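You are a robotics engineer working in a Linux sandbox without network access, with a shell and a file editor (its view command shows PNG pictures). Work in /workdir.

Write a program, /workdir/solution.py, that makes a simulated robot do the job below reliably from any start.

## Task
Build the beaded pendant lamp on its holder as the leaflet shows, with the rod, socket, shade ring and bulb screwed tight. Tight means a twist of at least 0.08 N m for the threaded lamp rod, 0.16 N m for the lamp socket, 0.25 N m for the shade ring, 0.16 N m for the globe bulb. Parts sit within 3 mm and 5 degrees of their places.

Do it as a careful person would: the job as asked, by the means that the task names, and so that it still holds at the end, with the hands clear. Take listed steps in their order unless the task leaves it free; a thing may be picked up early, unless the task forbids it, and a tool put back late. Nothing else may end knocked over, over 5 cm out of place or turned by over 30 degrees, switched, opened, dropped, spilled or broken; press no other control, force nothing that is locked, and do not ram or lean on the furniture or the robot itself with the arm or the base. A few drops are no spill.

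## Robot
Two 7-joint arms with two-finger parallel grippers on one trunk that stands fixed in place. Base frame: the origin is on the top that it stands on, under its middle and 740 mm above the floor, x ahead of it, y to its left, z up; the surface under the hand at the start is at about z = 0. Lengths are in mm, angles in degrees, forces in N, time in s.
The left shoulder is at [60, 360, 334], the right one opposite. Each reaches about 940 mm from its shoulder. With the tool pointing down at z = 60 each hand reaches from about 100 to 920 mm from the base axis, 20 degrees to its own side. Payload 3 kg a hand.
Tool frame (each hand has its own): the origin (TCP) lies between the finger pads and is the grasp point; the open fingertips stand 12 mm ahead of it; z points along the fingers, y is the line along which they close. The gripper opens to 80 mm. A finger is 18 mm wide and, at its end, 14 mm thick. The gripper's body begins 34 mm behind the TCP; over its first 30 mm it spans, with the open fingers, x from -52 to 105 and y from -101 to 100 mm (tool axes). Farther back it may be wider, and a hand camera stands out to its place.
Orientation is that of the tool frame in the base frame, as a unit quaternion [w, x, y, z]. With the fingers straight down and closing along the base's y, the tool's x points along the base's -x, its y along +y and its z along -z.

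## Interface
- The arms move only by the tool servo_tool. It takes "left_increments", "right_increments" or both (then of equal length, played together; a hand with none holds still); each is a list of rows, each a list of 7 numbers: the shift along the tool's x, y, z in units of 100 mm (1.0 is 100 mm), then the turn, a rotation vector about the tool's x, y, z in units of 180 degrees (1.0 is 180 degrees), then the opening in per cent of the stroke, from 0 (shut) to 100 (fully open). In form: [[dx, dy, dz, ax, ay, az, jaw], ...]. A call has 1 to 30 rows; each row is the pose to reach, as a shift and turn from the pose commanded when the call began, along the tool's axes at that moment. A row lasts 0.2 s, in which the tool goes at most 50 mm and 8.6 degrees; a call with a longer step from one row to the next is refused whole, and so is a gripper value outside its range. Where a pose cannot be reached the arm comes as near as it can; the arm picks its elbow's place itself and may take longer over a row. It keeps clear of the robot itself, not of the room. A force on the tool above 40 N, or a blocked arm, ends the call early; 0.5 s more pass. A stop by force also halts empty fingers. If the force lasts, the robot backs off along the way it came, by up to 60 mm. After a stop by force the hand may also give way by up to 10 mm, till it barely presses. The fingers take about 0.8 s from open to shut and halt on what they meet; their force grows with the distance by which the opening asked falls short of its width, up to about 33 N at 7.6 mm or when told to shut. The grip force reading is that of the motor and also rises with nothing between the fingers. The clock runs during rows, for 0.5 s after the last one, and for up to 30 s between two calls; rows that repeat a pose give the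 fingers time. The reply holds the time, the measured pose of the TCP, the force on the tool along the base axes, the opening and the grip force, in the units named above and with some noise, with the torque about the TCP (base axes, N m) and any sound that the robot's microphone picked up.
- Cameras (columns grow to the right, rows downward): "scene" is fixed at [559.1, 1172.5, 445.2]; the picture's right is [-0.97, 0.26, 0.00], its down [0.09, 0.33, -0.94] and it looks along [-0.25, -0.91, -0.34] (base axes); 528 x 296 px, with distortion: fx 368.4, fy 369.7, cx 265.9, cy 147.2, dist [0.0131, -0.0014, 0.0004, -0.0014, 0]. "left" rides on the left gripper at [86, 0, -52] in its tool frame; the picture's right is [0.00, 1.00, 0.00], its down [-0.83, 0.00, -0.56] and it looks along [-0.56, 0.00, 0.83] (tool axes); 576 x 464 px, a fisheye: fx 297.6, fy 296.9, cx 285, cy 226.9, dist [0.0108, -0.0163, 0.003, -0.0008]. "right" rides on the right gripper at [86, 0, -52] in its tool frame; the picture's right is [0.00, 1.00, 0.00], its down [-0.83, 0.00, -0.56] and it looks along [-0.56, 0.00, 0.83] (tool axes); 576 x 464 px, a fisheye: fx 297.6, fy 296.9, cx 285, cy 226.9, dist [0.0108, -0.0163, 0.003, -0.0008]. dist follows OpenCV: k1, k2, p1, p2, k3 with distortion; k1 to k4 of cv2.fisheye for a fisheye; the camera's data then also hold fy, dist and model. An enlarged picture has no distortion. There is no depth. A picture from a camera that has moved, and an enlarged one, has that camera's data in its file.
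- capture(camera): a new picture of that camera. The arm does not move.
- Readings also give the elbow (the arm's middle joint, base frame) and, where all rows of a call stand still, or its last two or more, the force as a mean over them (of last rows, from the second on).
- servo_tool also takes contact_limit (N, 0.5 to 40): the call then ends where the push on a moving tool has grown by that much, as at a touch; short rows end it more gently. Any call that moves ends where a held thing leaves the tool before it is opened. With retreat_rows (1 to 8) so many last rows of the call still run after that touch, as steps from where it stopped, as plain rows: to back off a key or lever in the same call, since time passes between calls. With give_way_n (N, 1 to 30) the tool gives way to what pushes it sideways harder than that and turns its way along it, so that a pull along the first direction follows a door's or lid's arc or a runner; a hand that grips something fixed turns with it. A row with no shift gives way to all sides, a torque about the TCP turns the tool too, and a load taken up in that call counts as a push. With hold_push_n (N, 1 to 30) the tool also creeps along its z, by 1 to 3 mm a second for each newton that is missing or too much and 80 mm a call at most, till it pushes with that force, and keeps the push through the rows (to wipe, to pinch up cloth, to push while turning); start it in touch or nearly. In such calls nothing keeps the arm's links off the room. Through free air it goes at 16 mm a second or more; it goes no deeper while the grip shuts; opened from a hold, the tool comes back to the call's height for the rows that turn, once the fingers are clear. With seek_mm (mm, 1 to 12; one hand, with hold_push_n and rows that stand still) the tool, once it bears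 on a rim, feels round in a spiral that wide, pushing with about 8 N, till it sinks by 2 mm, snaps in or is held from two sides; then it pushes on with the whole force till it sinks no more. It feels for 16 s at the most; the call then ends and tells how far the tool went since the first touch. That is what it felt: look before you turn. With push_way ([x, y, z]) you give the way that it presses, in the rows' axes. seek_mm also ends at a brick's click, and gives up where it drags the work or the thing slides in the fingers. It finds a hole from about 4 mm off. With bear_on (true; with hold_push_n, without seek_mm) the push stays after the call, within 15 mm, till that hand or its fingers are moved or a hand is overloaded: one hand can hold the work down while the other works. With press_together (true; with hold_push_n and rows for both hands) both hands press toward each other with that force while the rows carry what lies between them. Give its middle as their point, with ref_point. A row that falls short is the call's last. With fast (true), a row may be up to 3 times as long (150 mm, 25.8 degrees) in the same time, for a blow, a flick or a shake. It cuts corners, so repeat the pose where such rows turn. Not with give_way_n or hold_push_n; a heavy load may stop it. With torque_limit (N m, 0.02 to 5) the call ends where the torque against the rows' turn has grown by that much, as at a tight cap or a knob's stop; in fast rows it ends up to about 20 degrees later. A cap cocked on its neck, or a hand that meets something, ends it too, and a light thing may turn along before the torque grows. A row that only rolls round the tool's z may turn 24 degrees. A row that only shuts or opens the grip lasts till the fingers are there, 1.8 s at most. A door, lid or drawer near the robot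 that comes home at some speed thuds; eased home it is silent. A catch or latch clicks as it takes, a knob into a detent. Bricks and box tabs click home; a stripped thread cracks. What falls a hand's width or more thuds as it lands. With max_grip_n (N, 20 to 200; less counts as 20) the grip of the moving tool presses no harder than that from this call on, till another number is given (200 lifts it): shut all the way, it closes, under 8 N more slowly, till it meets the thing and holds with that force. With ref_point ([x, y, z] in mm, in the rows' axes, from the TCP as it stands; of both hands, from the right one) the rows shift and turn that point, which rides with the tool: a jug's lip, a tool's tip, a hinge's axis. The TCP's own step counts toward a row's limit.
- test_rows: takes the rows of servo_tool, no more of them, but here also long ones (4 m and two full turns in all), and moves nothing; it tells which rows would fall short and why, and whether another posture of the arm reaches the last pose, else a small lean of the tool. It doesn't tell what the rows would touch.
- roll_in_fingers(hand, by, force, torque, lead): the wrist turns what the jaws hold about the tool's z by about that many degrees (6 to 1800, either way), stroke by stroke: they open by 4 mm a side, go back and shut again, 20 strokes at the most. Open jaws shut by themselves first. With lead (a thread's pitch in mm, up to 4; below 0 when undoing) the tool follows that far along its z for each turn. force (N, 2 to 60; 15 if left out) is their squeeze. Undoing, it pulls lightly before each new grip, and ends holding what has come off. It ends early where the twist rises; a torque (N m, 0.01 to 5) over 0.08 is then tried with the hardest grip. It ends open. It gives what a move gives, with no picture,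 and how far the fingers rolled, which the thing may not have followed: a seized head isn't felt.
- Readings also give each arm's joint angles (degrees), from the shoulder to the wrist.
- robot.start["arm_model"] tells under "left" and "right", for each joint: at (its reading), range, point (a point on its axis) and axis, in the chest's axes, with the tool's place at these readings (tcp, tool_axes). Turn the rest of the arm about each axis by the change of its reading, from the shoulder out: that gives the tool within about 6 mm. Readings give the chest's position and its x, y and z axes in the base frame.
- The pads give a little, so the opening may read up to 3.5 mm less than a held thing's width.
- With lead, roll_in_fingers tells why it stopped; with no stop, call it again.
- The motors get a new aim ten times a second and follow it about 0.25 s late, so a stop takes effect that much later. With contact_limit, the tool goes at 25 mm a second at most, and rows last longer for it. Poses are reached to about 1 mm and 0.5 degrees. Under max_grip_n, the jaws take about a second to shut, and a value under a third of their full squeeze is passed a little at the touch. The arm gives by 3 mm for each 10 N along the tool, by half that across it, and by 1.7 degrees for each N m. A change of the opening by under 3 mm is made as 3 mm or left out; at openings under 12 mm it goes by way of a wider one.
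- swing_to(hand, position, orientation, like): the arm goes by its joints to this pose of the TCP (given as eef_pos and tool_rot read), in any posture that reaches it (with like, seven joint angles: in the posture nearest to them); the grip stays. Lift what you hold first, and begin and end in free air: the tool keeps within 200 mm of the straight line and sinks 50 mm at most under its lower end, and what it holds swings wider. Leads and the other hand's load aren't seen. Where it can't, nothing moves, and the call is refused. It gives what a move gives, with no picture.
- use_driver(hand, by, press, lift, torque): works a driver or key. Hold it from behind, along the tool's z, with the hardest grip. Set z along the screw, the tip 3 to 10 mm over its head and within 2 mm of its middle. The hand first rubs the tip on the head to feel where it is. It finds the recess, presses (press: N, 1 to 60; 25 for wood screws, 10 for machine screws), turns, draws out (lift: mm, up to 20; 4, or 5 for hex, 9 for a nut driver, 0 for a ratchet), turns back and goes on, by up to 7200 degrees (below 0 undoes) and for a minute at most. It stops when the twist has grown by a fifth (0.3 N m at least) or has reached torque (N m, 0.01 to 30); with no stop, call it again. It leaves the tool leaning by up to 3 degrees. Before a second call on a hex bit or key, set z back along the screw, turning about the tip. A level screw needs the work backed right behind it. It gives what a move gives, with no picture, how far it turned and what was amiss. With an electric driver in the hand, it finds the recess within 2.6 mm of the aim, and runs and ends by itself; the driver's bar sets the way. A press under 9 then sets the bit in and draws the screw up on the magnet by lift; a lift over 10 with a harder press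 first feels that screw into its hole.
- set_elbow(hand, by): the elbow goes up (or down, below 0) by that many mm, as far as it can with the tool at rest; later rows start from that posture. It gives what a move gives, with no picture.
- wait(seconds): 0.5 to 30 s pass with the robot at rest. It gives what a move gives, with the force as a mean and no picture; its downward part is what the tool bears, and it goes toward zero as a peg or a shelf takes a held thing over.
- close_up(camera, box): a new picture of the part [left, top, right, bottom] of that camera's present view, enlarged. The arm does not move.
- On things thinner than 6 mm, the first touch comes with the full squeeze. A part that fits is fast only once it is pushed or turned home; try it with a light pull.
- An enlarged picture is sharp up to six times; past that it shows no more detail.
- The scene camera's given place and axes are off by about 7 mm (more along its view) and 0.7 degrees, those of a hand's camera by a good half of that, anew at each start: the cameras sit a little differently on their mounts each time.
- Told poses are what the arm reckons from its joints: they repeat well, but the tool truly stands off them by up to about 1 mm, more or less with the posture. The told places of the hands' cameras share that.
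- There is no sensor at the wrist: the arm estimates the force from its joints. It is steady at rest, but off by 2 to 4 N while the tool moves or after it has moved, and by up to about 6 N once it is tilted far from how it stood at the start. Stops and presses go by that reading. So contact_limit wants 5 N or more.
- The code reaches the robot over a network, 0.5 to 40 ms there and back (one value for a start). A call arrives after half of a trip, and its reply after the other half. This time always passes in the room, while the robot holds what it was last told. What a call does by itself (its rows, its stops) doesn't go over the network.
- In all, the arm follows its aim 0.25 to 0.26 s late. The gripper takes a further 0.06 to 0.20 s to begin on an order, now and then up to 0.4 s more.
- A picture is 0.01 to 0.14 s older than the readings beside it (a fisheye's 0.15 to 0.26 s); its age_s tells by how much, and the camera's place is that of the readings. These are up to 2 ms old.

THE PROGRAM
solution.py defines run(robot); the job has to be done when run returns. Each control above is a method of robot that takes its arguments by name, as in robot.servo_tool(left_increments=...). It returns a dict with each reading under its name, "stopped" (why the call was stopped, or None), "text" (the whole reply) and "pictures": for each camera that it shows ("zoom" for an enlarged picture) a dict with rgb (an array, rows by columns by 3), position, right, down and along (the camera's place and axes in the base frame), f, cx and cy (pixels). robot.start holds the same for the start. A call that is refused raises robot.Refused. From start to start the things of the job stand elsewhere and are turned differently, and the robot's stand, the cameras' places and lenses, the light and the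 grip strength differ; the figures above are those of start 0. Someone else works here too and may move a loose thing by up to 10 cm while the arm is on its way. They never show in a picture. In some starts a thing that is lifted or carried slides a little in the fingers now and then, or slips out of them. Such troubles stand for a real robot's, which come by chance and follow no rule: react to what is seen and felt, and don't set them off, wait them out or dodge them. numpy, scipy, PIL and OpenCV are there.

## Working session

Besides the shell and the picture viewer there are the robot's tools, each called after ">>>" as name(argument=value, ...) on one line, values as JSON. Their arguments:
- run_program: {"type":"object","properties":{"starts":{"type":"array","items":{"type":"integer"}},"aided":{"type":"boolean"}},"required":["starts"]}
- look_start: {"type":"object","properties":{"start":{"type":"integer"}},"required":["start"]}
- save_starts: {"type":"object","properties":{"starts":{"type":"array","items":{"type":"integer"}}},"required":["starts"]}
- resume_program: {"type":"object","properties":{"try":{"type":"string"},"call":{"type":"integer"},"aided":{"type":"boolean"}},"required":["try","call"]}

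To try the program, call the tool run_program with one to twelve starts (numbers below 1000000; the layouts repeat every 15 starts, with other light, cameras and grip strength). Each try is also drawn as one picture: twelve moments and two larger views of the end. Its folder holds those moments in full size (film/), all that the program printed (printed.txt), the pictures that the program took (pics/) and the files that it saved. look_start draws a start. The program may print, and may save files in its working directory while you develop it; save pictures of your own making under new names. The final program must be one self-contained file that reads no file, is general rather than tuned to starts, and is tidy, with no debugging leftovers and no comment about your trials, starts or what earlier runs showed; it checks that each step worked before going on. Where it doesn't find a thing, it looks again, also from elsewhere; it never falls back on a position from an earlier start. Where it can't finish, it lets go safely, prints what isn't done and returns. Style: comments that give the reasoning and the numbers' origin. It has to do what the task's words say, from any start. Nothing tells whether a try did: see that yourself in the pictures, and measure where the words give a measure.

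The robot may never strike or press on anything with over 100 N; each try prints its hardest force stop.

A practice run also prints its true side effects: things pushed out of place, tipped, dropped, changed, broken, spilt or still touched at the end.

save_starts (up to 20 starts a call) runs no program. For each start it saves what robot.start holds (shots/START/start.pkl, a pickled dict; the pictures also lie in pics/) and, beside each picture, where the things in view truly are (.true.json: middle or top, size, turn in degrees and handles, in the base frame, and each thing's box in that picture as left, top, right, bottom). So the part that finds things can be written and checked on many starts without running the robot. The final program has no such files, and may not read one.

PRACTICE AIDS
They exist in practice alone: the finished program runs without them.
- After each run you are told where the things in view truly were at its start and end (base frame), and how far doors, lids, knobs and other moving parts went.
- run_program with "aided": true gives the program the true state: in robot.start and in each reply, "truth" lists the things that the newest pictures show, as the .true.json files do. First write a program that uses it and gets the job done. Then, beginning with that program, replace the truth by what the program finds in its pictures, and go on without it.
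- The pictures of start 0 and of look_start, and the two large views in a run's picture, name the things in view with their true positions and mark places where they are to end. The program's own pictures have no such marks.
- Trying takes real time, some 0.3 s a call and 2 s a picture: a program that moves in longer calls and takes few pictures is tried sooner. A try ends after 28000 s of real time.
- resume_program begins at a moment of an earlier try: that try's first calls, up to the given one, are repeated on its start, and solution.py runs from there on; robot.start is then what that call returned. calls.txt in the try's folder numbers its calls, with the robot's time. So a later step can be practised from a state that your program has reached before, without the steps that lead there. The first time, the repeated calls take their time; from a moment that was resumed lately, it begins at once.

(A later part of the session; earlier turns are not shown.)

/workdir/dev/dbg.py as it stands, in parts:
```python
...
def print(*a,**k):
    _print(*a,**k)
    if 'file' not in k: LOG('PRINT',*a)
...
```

>>> run_program(starts=[105,106,107,108,109,110,111,112])

```text
start 105: the program ran to its end; ended at 1415 s after 765 calls; force stops 0; side effects: none; picture: runs/045_start105/film.png
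truly, at the start (base frame, mm): pendant canopy middle [624.0, 490.0, 20.0], turned -132.0 degrees; brass collar middle [211.0, 384.0, 6.0], turned -171.0 degrees; large ribbed bead middle [474.0, 384.0, 21.0], turned -141.0 degrees; brass collar middle [374.0, 446.0, 6.0], turned -138.0 degrees; medium ribbed bead middle [546.0, 576.0, 18.0], turned -115.0 degrees; brass collar middle [368.0, 314.0, 6.0], turned -148.0 degrees; small ribbed bead middle [346.0, 549.0, 14.0], turned -106.0 degrees; socket cup middle [89.0, 144.0, 7.0], turned -164.0 degrees; drum shade middle [185.0, 1.0, 20.0], turned -142.0 degrees; threaded lamp rod middle [61.0, -81.0, 111.0], turned -135.0 degrees; globe bulb middle [20.0, -122.0, 44.0], turned -135.0 degrees; leaflet middle [471.0, 152.0, 133.0], turned -136.0 degrees
truly, at the end (base frame, mm): pendant canopy middle [201.0, 243.0, 38.0], turned -160.0 degrees; brass collar middle [202.0, 244.0, 64.0], turned 114.0 degrees; large ribbed bead middle [201.0, 244.0, 91.0], turned 90.0 degrees; brass collar middle [201.0, 244.0, 165.0], turned -177.0 degrees; medium ribbed bead middle [202.0, 244.0, 142.0], turned -135.0 degrees; brass collar middle [202.0, 244.0, 118.0], turned -125.0 degrees; small ribbed bead middle [202.0, 244.0, 185.0], turned -174.0 degrees; socket cup middle [202.0, 244.0, 206.0], turned 128.0 degrees; drum shade middle [201.0, 244.0, 239.0], turned 69.0 degrees; lamp socket middle [202.0, 244.0, 228.0], turned -39.0 degrees; shade ring middle [202.0, 244.0, 229.0], turned -164.0 degrees; globe bulb middle [202.0, 244.0, 268.0], turned -16.0 degrees; leaflet middle [471.0, 152.0, 133.0], turned -136.0 degrees
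canopy: it slipped out of the fingers
The lamp is built.

start 106: the program ran to its end; ended at 1088 s after 688 calls; force stops 0; side effects: none; picture: runs/045_start106/film.png
truly, at the start (base frame, mm): pendant canopy middle [388.0, 480.0, 20.0], turned -80.0 degrees; brass collar middle [212.0, 157.0, 6.0], turned -63.0 degrees; large ribbed bead middle [356.0, 319.0, 21.0], turned -107.0 degrees; brass collar middle [220.0, 243.0, 6.0], turned -52.0 degrees; medium ribbed bead middle [211.0, 497.0, 18.0], turned -79.0 degrees; brass collar middle [296.0, 186.0, 6.0], turned -113.0 degrees; small ribbed bead middle [220.0, 385.0, 14.0], turned -76.0 degrees; socket cup middle [251.0, -178.0, 7.0], turned -102.0 degrees; drum shade middle [441.0, -190.0, 20.0], turned -90.0 degrees; threaded lamp rod middle [400.0, -314.0, 111.0], turned -90.0 degrees; lamp socket middle [325.0, -138.0, 24.0], turned -95.0 degrees; shade ring middle [290.0, -330.0, 7.0], turned -113.0 degrees; globe bulb middle [400.0, -372.0, 44.0], turned -90.0 degrees; leaflet middle [567.0, 124.0, 133.0], turned -89.0 degrees
truly, at the end (base frame, mm): pendant canopy middle [270.0, 15.0, 38.0], turned -146.0 degrees; large ribbed bead middle [271.0, 16.0, 91.0], turned -105.0 degrees; drum shade middle [269.0, 15.0, 239.0], turned 23.0 degrees; lamp socket middle [270.0, 15.0, 228.0], turned -120.0 degrees; shade ring middle [270.0, 15.0, 229.0], turned -103.0 degrees; globe bulb middle [270.0, 15.0, 268.0], turned 95.0 degrees; leaflet middle [567.0, 124.0, 133.0], turned -89.0 degrees
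canopy: it is no longer where it was
The lamp is built.

start 107: the program ran to its end; ended at 1168 s after 749 calls; force stops 0; side effects: none; picture: runs/045_start107/film.png
truly, at the start (base frame, mm): pendant canopy middle [379.0, 464.0, 20.0], turned -91.0 degrees; brass collar middle [147.0, 89.0, 6.0], turned -64.0 degrees; large ribbed bead middle [198.0, 276.0, 21.0], turned -106.0 degrees; brass collar middle [264.0, 168.0, 6.0], turned -91.0 degrees; medium ribbed bead middle [234.0, 468.0, 18.0], turned -105.0 degrees; brass collar middle [216.0, 107.0, 6.0], turned -73.0 degrees; small ribbed bead middle [369.0, 314.0, 14.0], turned -75.0 degrees; socket cup middle [271.0, -172.0, 7.0], turned -119.0 degrees; drum shade middle [390.0, -215.0, 20.0], turned -89.0 degrees; threaded lamp rod middle [400.0, -314.0, 111.0], turned -90.0 degrees; lamp socket middle [374.0, -95.0, 24.0], turned -105.0 degrees; shade ring middle [201.0, -320.0, 7.0], turned -57.0 degrees; globe bulb middle [400.0, -372.0, 44.0], turned -90.0 degrees; leaflet middle [584.0, 148.0, 133.0], turned -89.0 degrees
truly, at the end (base frame, mm): pendant canopy middle [270.0, 15.0, 38.0], turned 137.0 degrees; large ribbed bead middle [269.0, 14.0, 91.0], turned -25.0 degrees; drum shade middle [270.0, 14.0, 239.0], turned -140.0 degrees; lamp socket middle [270.0, 15.0, 228.0], turned -130.0 degrees; shade ring middle [270.0, 15.0, 229.0], turned -158.0 degrees; globe bulb middle [270.0, 15.0, 268.0], turned 148.0 degrees; leaflet middle [584.0, 148.0, 133.0], turned -89.0 degrees
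small bead: it is no longer where it was
socket cup: it slipped out of the fingers
socket: it slipped out of the fingers
The lamp is built.

start 108: the program ran to its end; ended at 1329 s after 743 calls; force stops 0; side effects: none; picture: runs/045_start108/film.png
truly, at the start (base frame, mm): pendant canopy middle [612.0, 450.0, 20.0], turned -130.0 degrees; brass collar middle [308.0, 220.0, 6.0], turned -110.0 degrees; large ribbed bead middle [409.0, 556.0, 21.0], turned -164.0 degrees; brass collar middle [260.0, 323.0, 6.0], turned -122.0 degrees; medium ribbed bead middle [524.0, 612.0, 18.0], turned -165.0 degrees; brass collar middle [299.0, 302.0, 6.0], turned -134.0 degrees; small ribbed bead middle [335.0, 484.0, 14.0], turned -173.0 degrees; socket cup middle [77.0, 116.0, 7.0], turned -144.0 degrees; drum shade middle [171.0, -19.0, 20.0], turned -137.0 degrees; threaded lamp rod middle [61.0, -81.0, 111.0], turned -135.0 degrees; lamp socket middle [29.0, 198.0, 24.0], turned -168.0 degrees; globe bulb middle [20.0, -122.0, 44.0], turned -135.0 degrees; leaflet middle [450.0, 168.0, 133.0], turned -136.0 degrees
truly, at the end (base frame, mm): pendant canopy middle [201.0, 244.0, 38.0], turned -172.0 degrees; large ribbed bead middle [201.0, 244.0, 91.0], turned 142.0 degrees; medium ribbed bead middle [202.0, 244.0, 142.0], turned 134.0 degrees; small ribbed bead middle [201.0, 243.0, 185.0], turned 133.0 degrees; socket cup middle [201.0, 244.0, 206.0], turned 132.0 degrees; drum shade middle [201.0, 244.0, 239.0], turned -167.0 degrees; threaded lamp rod middle [202.0, 244.0, 119.0], turned -144.0 degrees; lamp socket middle [202.0, 244.0, 228.0], turned 174.0 degrees; shade ring middle [202.0, 244.0, 229.0], turned 52.0 degrees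; globe bulb middle [202.0, 244.0, 268.0], turned 173.0 degrees; leaflet middle [450.0, 168.0, 133.0], turned -136.0 degrees
large bead: it is no longer where it was
collar: neither hand reaches it
socket: the right arm finds no way to it
socket: the right arm finds no way to it
The lamp is built.

start 109: the program ran to its end; ended at 1084 s after 660 calls; force stops 0; side effects: none; picture: runs/045_start109/film.png
truly, at the start (base frame, mm): pendant canopy middle [444.0, 448.0, 20.0], turned -69.0 degrees; brass collar middle [128.0, 122.0, 6.0], turned -67.0 degrees; large ribbed bead middle [218.0, 306.0, 21.0], turned -100.0 degrees; brass collar middle [182.0, 105.0, 6.0], turned -53.0 degrees; brass collar middle [352.0, 196.0, 6.0], turned -80.0 degrees; small ribbed bead middle [273.0, 430.0, 14.0], turned -67.0 degrees; socket cup middle [272.0, -114.0, 7.0], turned -98.0 degrees; drum shade middle [398.0, -195.0, 20.0], turned -88.0 degrees; threaded lamp rod middle [400.0, -314.0, 111.0], turned -90.0 degrees; lamp socket middle [185.0, -190.0, 24.0], turned -63.0 degrees; shade ring middle [276.0, -357.0, 7.0], turned -53.0 degrees; globe bulb middle [400.0, -372.0, 44.0], turned -90.0 degrees; leaflet middle [559.0, 133.0, 133.0], turned -98.0 degrees
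truly, at the end (base frame, mm): pendant canopy middle [270.0, 15.0, 38.0], turned -151.0 degrees; drum shade middle [270.0, 15.0, 239.0], turned 163.0 degrees; lamp socket middle [270.0, 15.0, 228.0], turned -32.0 degrees; shade ring middle [270.0, 15.0, 229.0], turned -25.0 degrees; globe bulb middle [270.0, 15.0, 268.0], turned 150.0 degrees; leaflet middle [559.0, 133.0, 133.0], turned -98.0 degrees
The lamp is built.

start 110: the program ran to its end; ended at 1066 s after 642 calls; force stops 0; side effects: none; picture: runs/045_start110/film.png
truly, at the start (base frame, mm): pendant canopy middle [393.0, 479.0, 20.0], turned -108.0 degrees; brass collar middle [235.0, 108.0, 6.0], turned -102.0 degrees; large ribbed bead middle [283.0, 342.0, 21.0], turned -100.0 degrees; brass collar middle [285.0, 157.0, 6.0], turned -98.0 degrees; brass collar middle [233.0, 168.0, 6.0], turned -116.0 degrees; small ribbed bead middle [278.0, 432.0, 14.0], turned -80.0 degrees; socket cup middle [162.0, -40.0, 7.0], turned -68.0 degrees; drum shade middle [398.0, -201.0, 20.0], turned -78.0 degrees; threaded lamp rod middle [400.0, -314.0, 111.0], turned -90.0 degrees; lamp socket middle [169.0, -163.0, 24.0], turned -62.0 degrees; shade ring middle [237.0, -363.0, 7.0], turned -119.0 degrees; globe bulb middle [400.0, -372.0, 44.0], turned -90.0 degrees; leaflet middle [535.0, 141.0, 133.0], turned -80.0 degrees
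truly, at the end (base frame, mm): pendant canopy middle [270.0, 15.0, 38.0], turned 173.0 degrees; drum shade middle [270.0, 15.0, 239.0], turned -137.0 degrees; lamp socket middle [270.0, 15.0, 228.0], turned -39.0 degrees; shade ring middle [270.0, 15.0, 229.0], turned -121.0 degrees; globe bulb middle [270.0, 15.0, 268.0], turned 93.0 degrees; leaflet middle [535.0, 141.0, 133.0], turned -80.0 degrees
The lamp is built.

start 111: the program ran to its end; ended at 1153 s after 716 calls; force stops 0; side effects: none; picture: runs/045_start111/film.png
truly, at the start (base frame, mm): pendant canopy middle [447.0, 471.0, 20.0], turned -99.0 degrees; brass collar middle [274.0, 145.0, 6.0], turned -106.0 degrees; large ribbed bead middle [212.0, 287.0, 21.0], turned -62.0 degrees; brass collar middle [299.0, 248.0, 6.0], turned -83.0 degrees; brass collar middle [370.0, 31.0, 6.0], turned -73.0 degrees; small ribbed bead middle [303.0, 307.0, 14.0], turned -83.0 degrees; socket cup middle [283.0, -159.0, 7.0], turned -79.0 degrees; drum shade middle [423.0, -197.0, 20.0], turned -104.0 degrees; threaded lamp rod middle [400.0, -314.0, 111.0], turned -90.0 degrees; shade ring middle [196.0, -372.0, 7.0], turned -118.0 degrees; globe bulb middle [400.0, -372.0, 44.0], turned -90.0 degrees; leaflet middle [536.0, 133.0, 133.0], turned -85.0 degrees
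truly, at the end (base frame, mm): pendant canopy middle [270.0, 15.0, 38.0], turned -173.0 degrees; large ribbed bead middle [271.0, 15.0, 91.0], turned -50.0 degrees; brass collar middle [270.0, 15.0, 165.0], turned -88.0 degrees; medium ribbed bead middle [270.0, 14.0, 142.0], turned -101.0 degrees; small ribbed bead middle [271.0, 15.0, 185.0], turned -90.0 degrees; socket cup middle [270.0, 15.0, 206.0], turned -28.0 degrees; drum shade middle [270.0, 15.0, 239.0], turned -60.0 degrees; threaded lamp rod middle [270.0, 15.0, 119.0], turned -74.0 degrees; lamp socket middle [270.0, 15.0, 228.0], turned -89.0 degrees; shade ring middle [270.0, 15.0, 229.0], turned 15.0 degrees; globe bulb middle [270.0, 15.0, 268.0], turned -168.0 degrees; leaflet middle [536.0, 133.0, 133.0], turned -85.0 degrees
The lamp is built.

start 112: the program ran to its end; ended at 1075 s after 702 calls; force stops 0; side effects: none; picture: runs/045_start112/film.png
truly, at the start (base frame, mm): pendant canopy middle [403.0, 478.0, 20.0], turned -84.0 degrees; brass collar middle [374.0, 110.0, 6.0], turned -125.0 degrees; large ribbed bead middle [190.0, 285.0, 21.0], turned -93.0 degrees; brass collar middle [201.0, 218.0, 6.0], turned -105.0 degrees; medium ribbed bead middle [360.0, 348.0, 18.0], turned -127.0 degrees; brass collar middle [292.0, 176.0, 6.0], turned -56.0 degrees; small ribbed bead middle [244.0, 397.0, 14.0], turned -123.0 degrees; drum shade middle [495.0, -150.0, 20.0], turned -97.0 degrees; threaded lamp rod middle [400.0, -314.0, 111.0], turned -90.0 degrees; lamp socket middle [352.0, -185.0, 24.0], turned -91.0 degrees; globe bulb middle [400.0, -372.0, 44.0], turned -90.0 degrees; leaflet middle [584.0, 212.0, 133.0], turned -89.0 degrees
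truly, at the end (base frame, mm): pendant canopy middle [270.0, 15.0, 38.0], turned -146.0 degrees; large ribbed bead middle [270.0, 15.0, 91.0], turned -5.0 degrees; medium ribbed bead middle [270.0, 16.0, 142.0], turned -129.0 degrees; drum shade middle [270.0, 14.0, 239.0], turned -91.0 degrees; lamp socket middle [270.0, 15.0, 228.0], turned -92.0 degrees; shade ring middle [270.0, 15.0, 229.0], turned -53.0 degrees; globe bulb middle [270.0, 15.0, 268.0], turned 152.0 degrees
bulb: the fingers met something on their way down
The lamp is built.
```

```bash
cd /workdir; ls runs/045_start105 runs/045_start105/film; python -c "
from PIL import Image
import glob
for f in ['runs/045_start105/film.png']+sorted(glob.glob('runs/045_start105/film/*'))[-3:]: print(f,Image.open(f).size)"
```

```text
runs/045_start105:
calls.txt
film
film.png
pics
printed.txt
solution.py

runs/045_start105/film:
00_0s.png
01_35s.png
02_60s.png
03_96s.png
04_136s.png
05_314s.png
06_388s.png
07_539s.png
08_747s.png
09_1077s.png
10_1245s.png
11_1415s.png
runs/045_start105/film.png (1280, 1000)
runs/045_start105/film/09_1077s.png (640, 400)
runs/045_start105/film/10_1245s.png (640, 400)
runs/045_start105/film/11_1415s.png (640, 400)
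```

View /workdir/runs/045_start109/film.png

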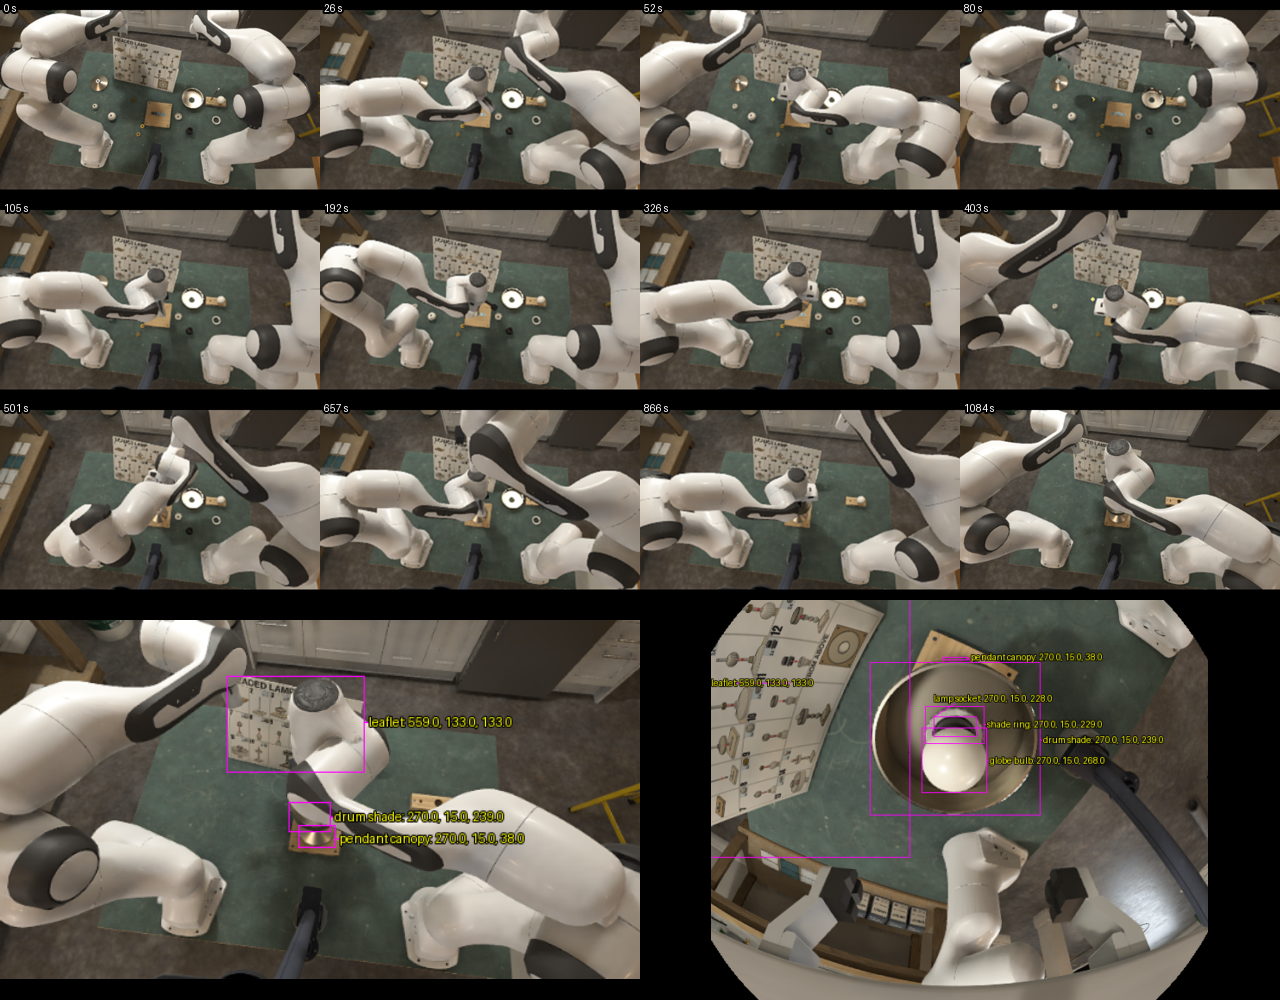

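```bash
cd /workdir && cat src/*.py | cmp - solution.py && echo same && ls runs | tail -12 && ls runs/045_start109 runs/045_start109/film && ls runs/045_start109/pics | wc -l && cat runs/045_start109/printed.txt && cat dev/v.py
```

```text
same
044_start26
044_start29
044_start30
044_start36
045_start105
045_start106
045_start107
045_start108
045_start109
045_start110
045_start111
045_start112
runs/045_start109:
calls.txt
film
film.png
pics
printed.txt
solution.py

runs/045_start109/film:
00_0s.png
01_26s.png
02_52s.png
03_80s.png
04_105s.png
05_192s.png
06_326s.png
07_403s.png
08_501s.png
09_657s.png
10_866s.png
11_1084s.png
340
The lamp is built.
import pickle,glob,sys,time
exec(''.join(open(f).read() for f in sorted(glob.glob('/workdir/src/[1234]*.py'))))
np.set_printoptions(precision=2,suppress=True,linewidth=200)
def draw(v,outline,im=None,col=(0,0,255)):
    im=np.ascontiguousarray((255*(v.rgb[...,::-1]/255.)**0.75).astype(np.uint8)) if im is None else im
    for p in v.trace(*outline)[1]: cv2.circle(im,tuple((p*8).astype(int).tolist()),8,col,-1,cv2.LINE_AA,3)
    return im
def mosaic(ims,cols,w,f='tmp/a.png'):
    ims=[cv2.resize(i,(w,w*i.shape[0]//i.shape[1]),interpolation=cv2.INTER_AREA) for i in ims]; h=max(i.shape[0] for i in ims); ims=[np.pad(i,((0,h-i.shape[0]),(0,0),(0,0))) for i in ims]
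    while len(ims)%cols: ims.append(ims[0]*0)
    cv2.imwrite(f,np.vstack([np.hstack(ims[i:i+cols]) for i in range(0,len(ims),cols)]))
def tool(d):
    st=d['st']; return np.array(st[d['side']+'_eef_pos']),Rotation.from_quat(np.roll(st[d['side']+'_tool_rot'],-1)).as_matrix()
SHAPES={'threaded lamp rod':ROD,'pendant canopy':CANOPY,'brass collar':COLLAR,'large ribbed bead':LARGE,'medium ribbed bead':MEDIUM,'small ribbed bead':SMALL,'socket cup':CUP,'lamp socket':SOCKET,'drum shade':SHADE,'shade ring':RING,'globe bulb':BULB}
def survey(k): return pickle.load(open(glob.glob(f'/workdir/runs/02[01]_start{k}/survey.pkl')[0],'rb'))
_S={}
def robot_balls(k,st):
    if k not in _S: S=pickle.load(open(f'/workdir/shots/{k%15}/start.pkl','rb')); _S[k]=[Linkage(S,s) for s in('left','right')]
    out=[TRUNK]
    for a,s in zip(_S[k],('left','right')):
        c,r=a.balls(np.array(st[s+'_joint angles']),finger_balls(st[s+'_gripper_width'])); out.append(np.c_[c[0],r])
    return np.concatenate(out)
import json
def pic(run,n,mount=None):
    calls=[int(l.split()[0]) for l in open(f'/workdir/runs/{run}/calls.txt') if l.split()[-1] in('capture','close_up')]; f=sorted(glob.glob(f'/workdir/runs/{run}/pics/*.png'),key=lambda f:int(f.split('/')[-1].split('_')[0]))[3:][calls.index(n)]; j=json.load(open(f[:-4]+'.json')); j['rgb']=cv2.imread(f)[...,::-1].copy()
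    if mount is None: mount=next((s['mount'] for s in sights(run) if s['call']==n),np.zeros(6))
    return View(j,mount)
def sights(run): return pickle.load(open(f'/workdir/runs/{run}/sights.pkl','rb'))
NAMES={p.name:p for p in SHAPES.values()}; NAMES.update(bush=BUSH,tip=TIP)
def bright(v): return np.ascontiguousarray((255*(v.rgb[...,::-1]/255.)**0.75).astype(np.uint8))
```

>>> run_program(starts=[113,114,115,116,117,118,119])

```text
start 113: the program ran to its end; ended at 1379 s after 828 calls; force stops 0; side effects: none; picture: runs/046_start113/film.png
truly, at the start (base frame, mm): pendant canopy middle [442.0, 456.0, 20.0], turned -91.0 degrees; brass collar middle [328.0, 109.0, 6.0], turned -56.0 degrees; large ribbed bead middle [195.0, 321.0, 21.0], turned -90.0 degrees; brass collar middle [169.0, 217.0, 6.0], turned -99.0 degrees; medium ribbed bead middle [201.0, 427.0, 18.0], turned -97.0 degrees; brass collar middle [274.0, 162.0, 6.0], turned -71.0 degrees; small ribbed bead middle [286.0, 354.0, 14.0], turned -108.0 degrees; socket cup middle [240.0, -156.0, 7.0], turned -90.0 degrees; drum shade middle [470.0, -167.0, 20.0], turned -89.0 degrees; threaded lamp rod middle [400.0, -314.0, 111.0], turned -90.0 degrees; lamp socket middle [169.0, -139.0, 24.0], turned -74.0 degrees; shade ring middle [199.0, -375.0, 7.0], turned -120.0 degrees; globe bulb middle [400.0, -372.0, 44.0], turned -90.0 degrees; leaflet middle [538.0, 140.0, 133.0], turned -92.0 degrees
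truly, at the end (base frame, mm): pendant canopy middle [270.0, 15.0, 38.0], turned -170.0 degrees; large ribbed bead middle [270.0, 16.0, 91.0], turned -128.0 degrees; brass collar middle [270.0, 14.0, 165.0], turned -146.0 degrees; medium ribbed bead middle [270.0, 14.0, 142.0], turned 180.0 degrees; brass collar middle [270.0, 15.0, 118.0], turned -64.0 degrees; small ribbed bead middle [270.0, 15.0, 185.0], turned -163.0 degrees; drum shade middle [269.0, 15.0, 239.0], turned 104.0 degrees; lamp socket middle [270.0, 15.0, 228.0], turned -55.0 degrees; shade ring middle [270.0, 15.0, 229.0], turned 37.0 degrees; globe bulb middle [270.0, 15.0, 268.0], turned 152.0 degrees; leaflet middle [545.0, 155.0, 133.0], turned -91.0 degrees
canopy: the jaws did not shut to its width
shade: it slipped out of the fingers
The lamp is built.

start 114: the program ran to its end; ended at 1082 s after 644 calls; force stops 0; side effects: none; picture: runs/046_start114/film.png
truly, at the start (base frame, mm): pendant canopy middle [419.0, 460.0, 20.0], turned -77.0 degrees; brass collar middle [178.0, 47.0, 6.0], turned -105.0 degrees; large ribbed bead middle [243.0, 312.0, 21.0], turned -87.0 degrees; brass collar middle [368.0, 218.0, 6.0], turned -81.0 degrees; medium ribbed bead middle [251.0, 483.0, 18.0], turned -91.0 degrees; brass collar middle [227.0, 153.0, 6.0], turned -113.0 degrees; small ribbed bead middle [360.0, 309.0, 14.0], turned -75.0 degrees; socket cup middle [143.0, -83.0, 7.0], turned -117.0 degrees; drum shade middle [394.0, -215.0, 20.0], turned -88.0 degrees; threaded lamp rod middle [400.0, -314.0, 111.0], turned -90.0 degrees; lamp socket middle [195.0, -253.0, 24.0], turned -78.0 degrees; shade ring middle [269.0, -360.0, 7.0], turned -114.0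 degrees; globe bulb middle [400.0, -372.0, 44.0], turned -90.0 degrees; leaflet middle [550.0, 158.0, 133.0], turned -93.0 degrees
truly, at the end (base frame, mm): pendant canopy middle [271.0, 15.0, 38.0], turned -142.0 degrees; drum shade middle [270.0, 15.0, 239.0], turned 6.0 degrees; lamp socket middle [270.0, 15.0, 228.0], turned -88.0 degrees; shade ring middle [270.0, 15.0, 229.0], turned -90.0 degrees; globe bulb middle [270.0, 15.0, 268.0], turned 144.0 degrees; leaflet middle [550.0, 158.0, 133.0], turned -93.0 degrees
large bead: it is no longer where it was
The lamp is built.

start 115: the program ran to its end; ended at 1264 s after 739 calls; force stops 0; side effects: none; picture: runs/046_start115/film.png
truly, at the start (base frame, mm): pendant canopy middle [416.0, 483.0, 20.0], turned -100.0 degrees; brass collar middle [382.0, 125.0, 6.0], turned -81.0 degrees; large ribbed bead middle [218.0, 329.0, 21.0], turned -92.0 degrees; brass collar middle [209.0, 250.0, 6.0], turned -121.0 degrees; medium ribbed bead middle [264.0, 463.0, 18.0], turned -80.0 degrees; brass collar middle [272.0, 208.0, 6.0], turned -86.0 degrees; small ribbed bead middle [378.0, 303.0, 14.0], turned -64.0 degrees; socket cup middle [207.0, -105.0, 7.0], turned -114.0 degrees; drum shade middle [471.0, -159.0, 20.0], turned -83.0 degrees; threaded lamp rod middle [400.0, -314.0, 111.0], turned -90.0 degrees; lamp socket middle [264.0, -225.0, 24.0], turned -67.0 degrees; shade ring middle [274.0, -317.0, 7.0], turned -72.0 degrees; globe bulb middle [400.0, -372.0, 44.0], turned -90.0 degrees; leaflet middle [570.0, 149.0, 133.0], turned -89.0 degrees
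truly, at the end (base frame, mm): pendant canopy middle [270.0, 15.0, 38.0], turned -145.0 degrees; large ribbed bead middle [270.0, 15.0, 91.0], turned 1.0 degrees; drum shade middle [270.0, 15.0, 239.0], turned -52.0 degrees; lamp socket middle [270.0, 15.0, 228.0], turned -162.0 degrees; shade ring middle [270.0, 15.0, 229.0], turned -4.0 degrees; globe bulb middle [270.0, 15.0, 268.0], turned 154.0 degrees
rod: it slipped out of the fingers
socket: it slipped out of the fingers
socket: it slipped out of the fingers
The lamp is built.

start 116: the program ran to its end; ended at 1143 s after 683 calls; force stops 0; side effects: none; picture: runs/046_start116/film.png
truly, at the start (base frame, mm): pendant canopy middle [433.0, 343.0, 20.0], turned -95.0 degrees; brass collar middle [196.0, 55.0, 6.0], turned -89.0 degrees; large ribbed bead middle [187.0, 126.0, 21.0], turned -108.0 degrees; brass collar middle [281.0, 102.0, 6.0], turned -87.0 degrees; medium ribbed bead middle [265.0, 360.0, 18.0], turned -85.0 degrees; brass collar middle [340.0, 78.0, 6.0], turned -98.0 degrees; small ribbed bead middle [201.0, 309.0, 14.0], turned -72.0 degrees; socket cup middle [167.0, -215.0, 7.0], turned -97.0 degrees; drum shade middle [466.0, -287.0, 20.0], turned -109.0 degrees; threaded lamp rod middle [400.0, -414.0, 111.0], turned -90.0 degrees; lamp socket middle [222.0, -308.0, 24.0], turned -124.0 degrees; shade ring middle [326.0, -313.0, 7.0], turned -58.0 degrees; globe bulb middle [400.0, -472.0, 44.0], turned -90.0 degrees; leaflet middle [545.0, 50.0, 133.0], turned -92.0 degrees
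truly, at the end (base frame, mm): pendant canopy middle [270.0, -84.0, 38.0], turned -150.0 degrees; drum shade middle [271.0, -85.0, 239.0], turned -19.0 degrees; lamp socket middle [270.0, -85.0, 228.0], turned -151.0 degrees; shade ring middle [270.0, -85.0, 229.0], turned -46.0 degrees; globe bulb middle [270.0, -85.0, 268.0], turned 151.0 degrees; leaflet middle [545.0, 50.0, 133.0], turned -92.0 degrees
medium bead: it slipped out of the fingers
The lamp is built.

start 117: the program ran to its end; ended at 1156 s after 741 calls; force stops 0; side effects: none; picture: runs/046_start117/film.png
truly, at the start (base frame, mm): pendant canopy middle [466.0, 463.0, 20.0], turned -58.0 degrees; brass collar middle [282.0, 120.0, 6.0], turned -105.0 degrees; large ribbed bead middle [364.0, 314.0, 21.0], turned -121.0 degrees; brass collar middle [237.0, 263.0, 6.0], turned -91.0 degrees; medium ribbed bead middle [286.0, 511.0, 18.0], turned -124.0 degrees; brass collar middle [341.0, 137.0, 6.0], turned -117.0 degrees; small ribbed bead middle [314.0, 406.0, 14.0], turned -78.0 degrees; socket cup middle [308.0, -144.0, 7.0], turned -65.0 degrees; drum shade middle [444.0, -183.0, 20.0], turned -75.0 degrees; threaded lamp rod middle [400.0, -314.0, 111.0], turned -90.0 degrees; shade ring middle [290.0, -301.0, 7.0], turned -107.0 degrees; globe bulb middle [400.0, -372.0, 44.0], turned -90.0 degrees; leaflet middle [532.0, 144.0, 133.0], turned -94.0 degrees
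truly, at the end (base frame, mm): pendant canopy middle [270.0, 15.0, 38.0], turned -107.0 degrees; brass collar middle [270.0, 14.0, 64.0], turned -93.0 degrees; large ribbed bead middle [270.0, 14.0, 91.0], turned 56.0 degrees; brass collar middle [270.0, 15.0, 165.0], turned 37.0 degrees; medium ribbed bead middle [270.0, 16.0, 142.0], turned -115.0 degrees; brass collar middle [270.0, 15.0, 118.0], turned -128.0 degrees; small ribbed bead middle [270.0, 15.0, 185.0], turned -40.0 degrees; socket cup middle [270.0, 16.0, 206.0], turned -77.0 degrees; drum shade middle [270.0, 14.0, 239.0], turned 31.0 degrees; lamp socket middle [270.0, 15.0, 228.0], turned -37.0 degrees; shade ring middle [270.0, 15.0, 229.0], turned -103.0 degrees; globe bulb middle [270.0, 15.0, 268.0], turned -151.0 degrees; leaflet middle [532.0, 144.0, 133.0], turned -94.0 degrees
The lamp is built.

start 118: the program ran to its end; ended at 1093 s after 685 calls; force stops 0; side effects: none; picture: runs/046_start118/film.png
truly, at the start (base frame, mm): pendant canopy middle [461.0, 463.0, 20.0], turned -77.0 degrees; brass collar middle [369.0, 45.0, 6.0], turned -95.0 degrees; large ribbed bead middle [317.0, 320.0, 21.0], turned -80.0 degrees; brass collar middle [280.0, 111.0, 6.0], turned -58.0 degrees; medium ribbed bead middle [179.0, 451.0, 18.0], turned -86.0 degrees; brass collar middle [365.0, 99.0, 6.0], turned -90.0 degrees; small ribbed bead middle [400.0, 319.0, 14.0], turned -92.0 degrees; socket cup middle [168.0, -124.0, 7.0], turned -85.0 degrees; drum shade middle [485.0, -155.0, 20.0], turned -79.0 degrees; threaded lamp rod middle [400.0, -314.0, 111.0], turned -90.0 degrees; lamp socket middle [347.0, -213.0, 24.0], turned -62.0 degrees; shade ring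 middle [230.0, -287.0, 7.0], turned -78.0 degrees; globe bulb middle [400.0, -372.0, 44.0], turned -90.0 degrees; leaflet middle [564.0, 159.0, 133.0], turned -93.0 degrees
truly, at the end (base frame, mm): pendant canopy middle [271.0, 15.0, 38.0], turned -179.0 degrees; large ribbed bead middle [270.0, 15.0, 91.0], turned -78.0 degrees; medium ribbed bead middle [269.0, 14.0, 142.0], turned -155.0 degrees; brass collar middle [270.0, 14.0, 165.0], turned -106.0 degrees; drum shade middle [270.0, 16.0, 239.0], turned -121.0 degrees; lamp socket middle [270.0, 15.0, 228.0], turned -53.0 degrees; shade ring middle [270.0, 15.0, 229.0], turned -26.0 degrees; globe bulb middle [270.0, 15.0, 268.0], turned 145.0 degrees
collar: it is no longer where it was
The lamp is built.

start 119: the program ran to its end; ended at 1133 s after 691 calls; force stops 0; side effects: none; picture: runs/046_start119/film.png
truly, at the start (base frame, mm): pendant canopy middle [410.0, 456.0, 20.0], turned -84.0 degrees; brass collar middle [129.0, 93.0, 6.0], turned -85.0 degrees; large ribbed bead middle [282.0, 322.0, 21.0], turned -91.0 degrees; brass collar middle [176.0, 255.0, 6.0], turned -110.0 degrees; medium ribbed bead middle [182.0, 475.0, 18.0], turned -122.0 degrees; brass collar middle [241.0, 124.0, 6.0], turned -118.0 degrees; small ribbed bead middle [288.0, 434.0, 14.0], turned -91.0 degrees; socket cup middle [245.0, -157.0, 7.0], turned -101.0 degrees; drum shade middle [464.0, -178.0, 20.0], turned -84.0 degrees; threaded lamp rod middle [400.0, -314.0, 111.0], turned -90.0 degrees; lamp socket middle [326.0, -216.0, 24.0], turned -74.0 degrees; shade ring middle [313.0, -286.0, 7.0], turned -91.0 degrees; globe bulb middle [400.0, -372.0, 44.0], turned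 -90.0 degrees; leaflet middle [542.0, 132.0, 133.0], turned -95.0 degrees
truly, at the end (base frame, mm): pendant canopy middle [271.0, 15.0, 38.0], turned -146.0 degrees; drum shade middle [270.0, 14.0, 239.0], turned -63.0 degrees; lamp socket middle [270.0, 15.0, 228.0], turned -65.0 degrees; shade ring middle [270.0, 15.0, 229.0], turned -93.0 degrees; globe bulb middle [270.0, 15.0, 268.0], turned 146.0 degrees; leaflet middle [542.0, 132.0, 133.0], turned -95.0 degrees
large bead: it is no longer where it was
The lamp is built.
```

View /workdir/runs/046_start113/film.png

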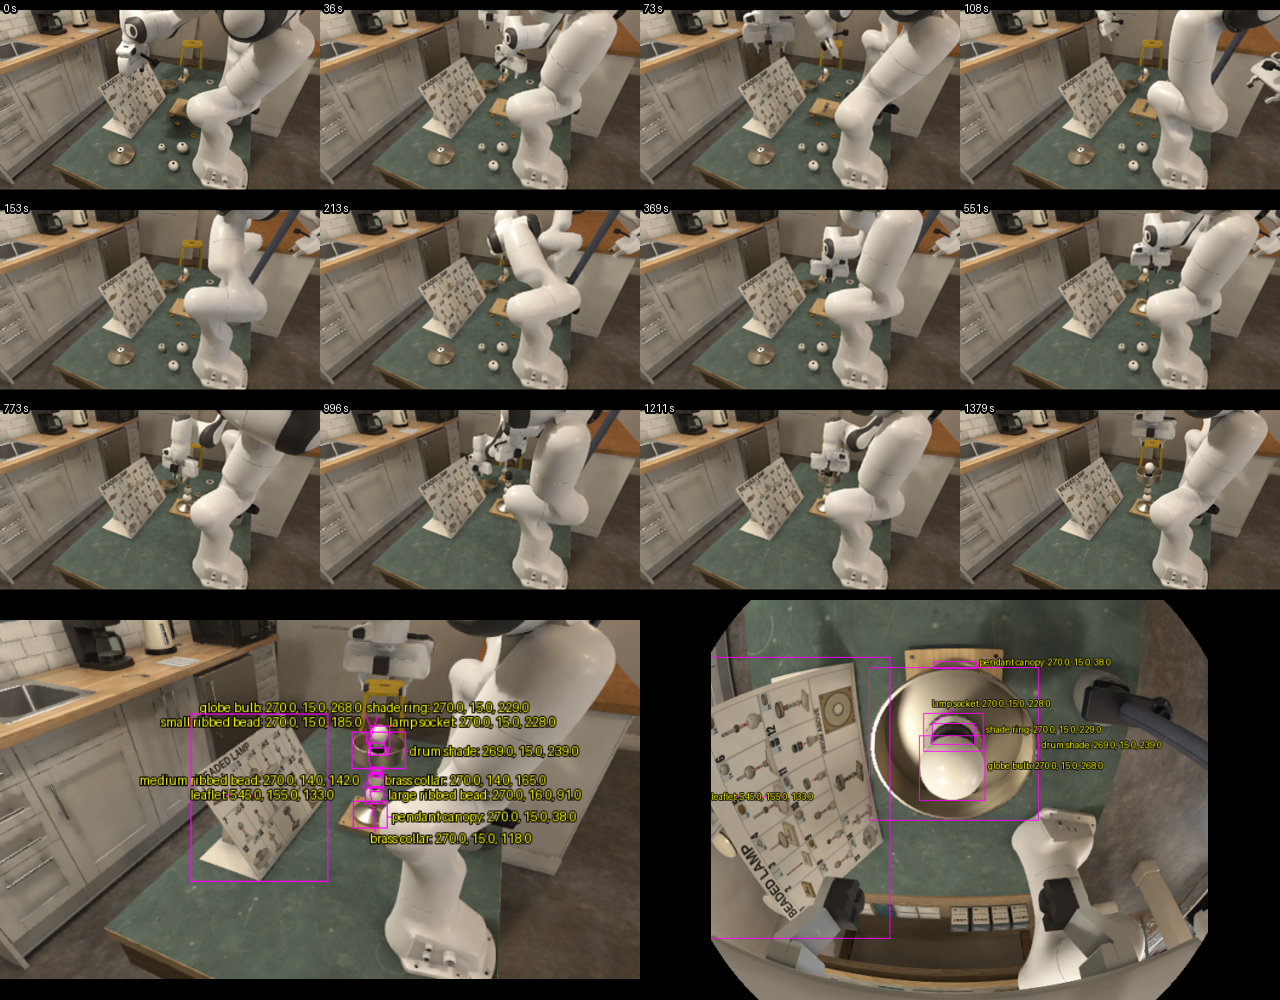

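```bash
cd /workdir && head -5 runs/046_start113/calls.txt && awk '{print $NF}' runs/046_start113/calls.txt | sort | uniq -c && ls runs/046_start113/pics | head -12 && ls runs/046_start113/film
```

```text
1 3.3 s servo_tool
2 7.0 s servo_tool
3 8.6 s swing_to
4 9.4 s servo_tool
5 9.4 s test_rows
     86 capture
    113 close_up
      8 roll_in_fingers
    306 servo_tool
    139 swing_to
     85 test_rows
     86 wait
000_left.json
000_left.png
000_right.json
000_right.png
000_scene.json
000_scene.png
008_left.json
008_left.png
014_right.json
014_right.png
020_right.json
020_right.png
00_0s.png
01_36s.png
02_73s.png
03_108s.png
04_153s.png
05_213s.png
06_369s.png
07_551s.png
08_773s.png
09_996s.png
10_1211s.png
11_1379s.png
```

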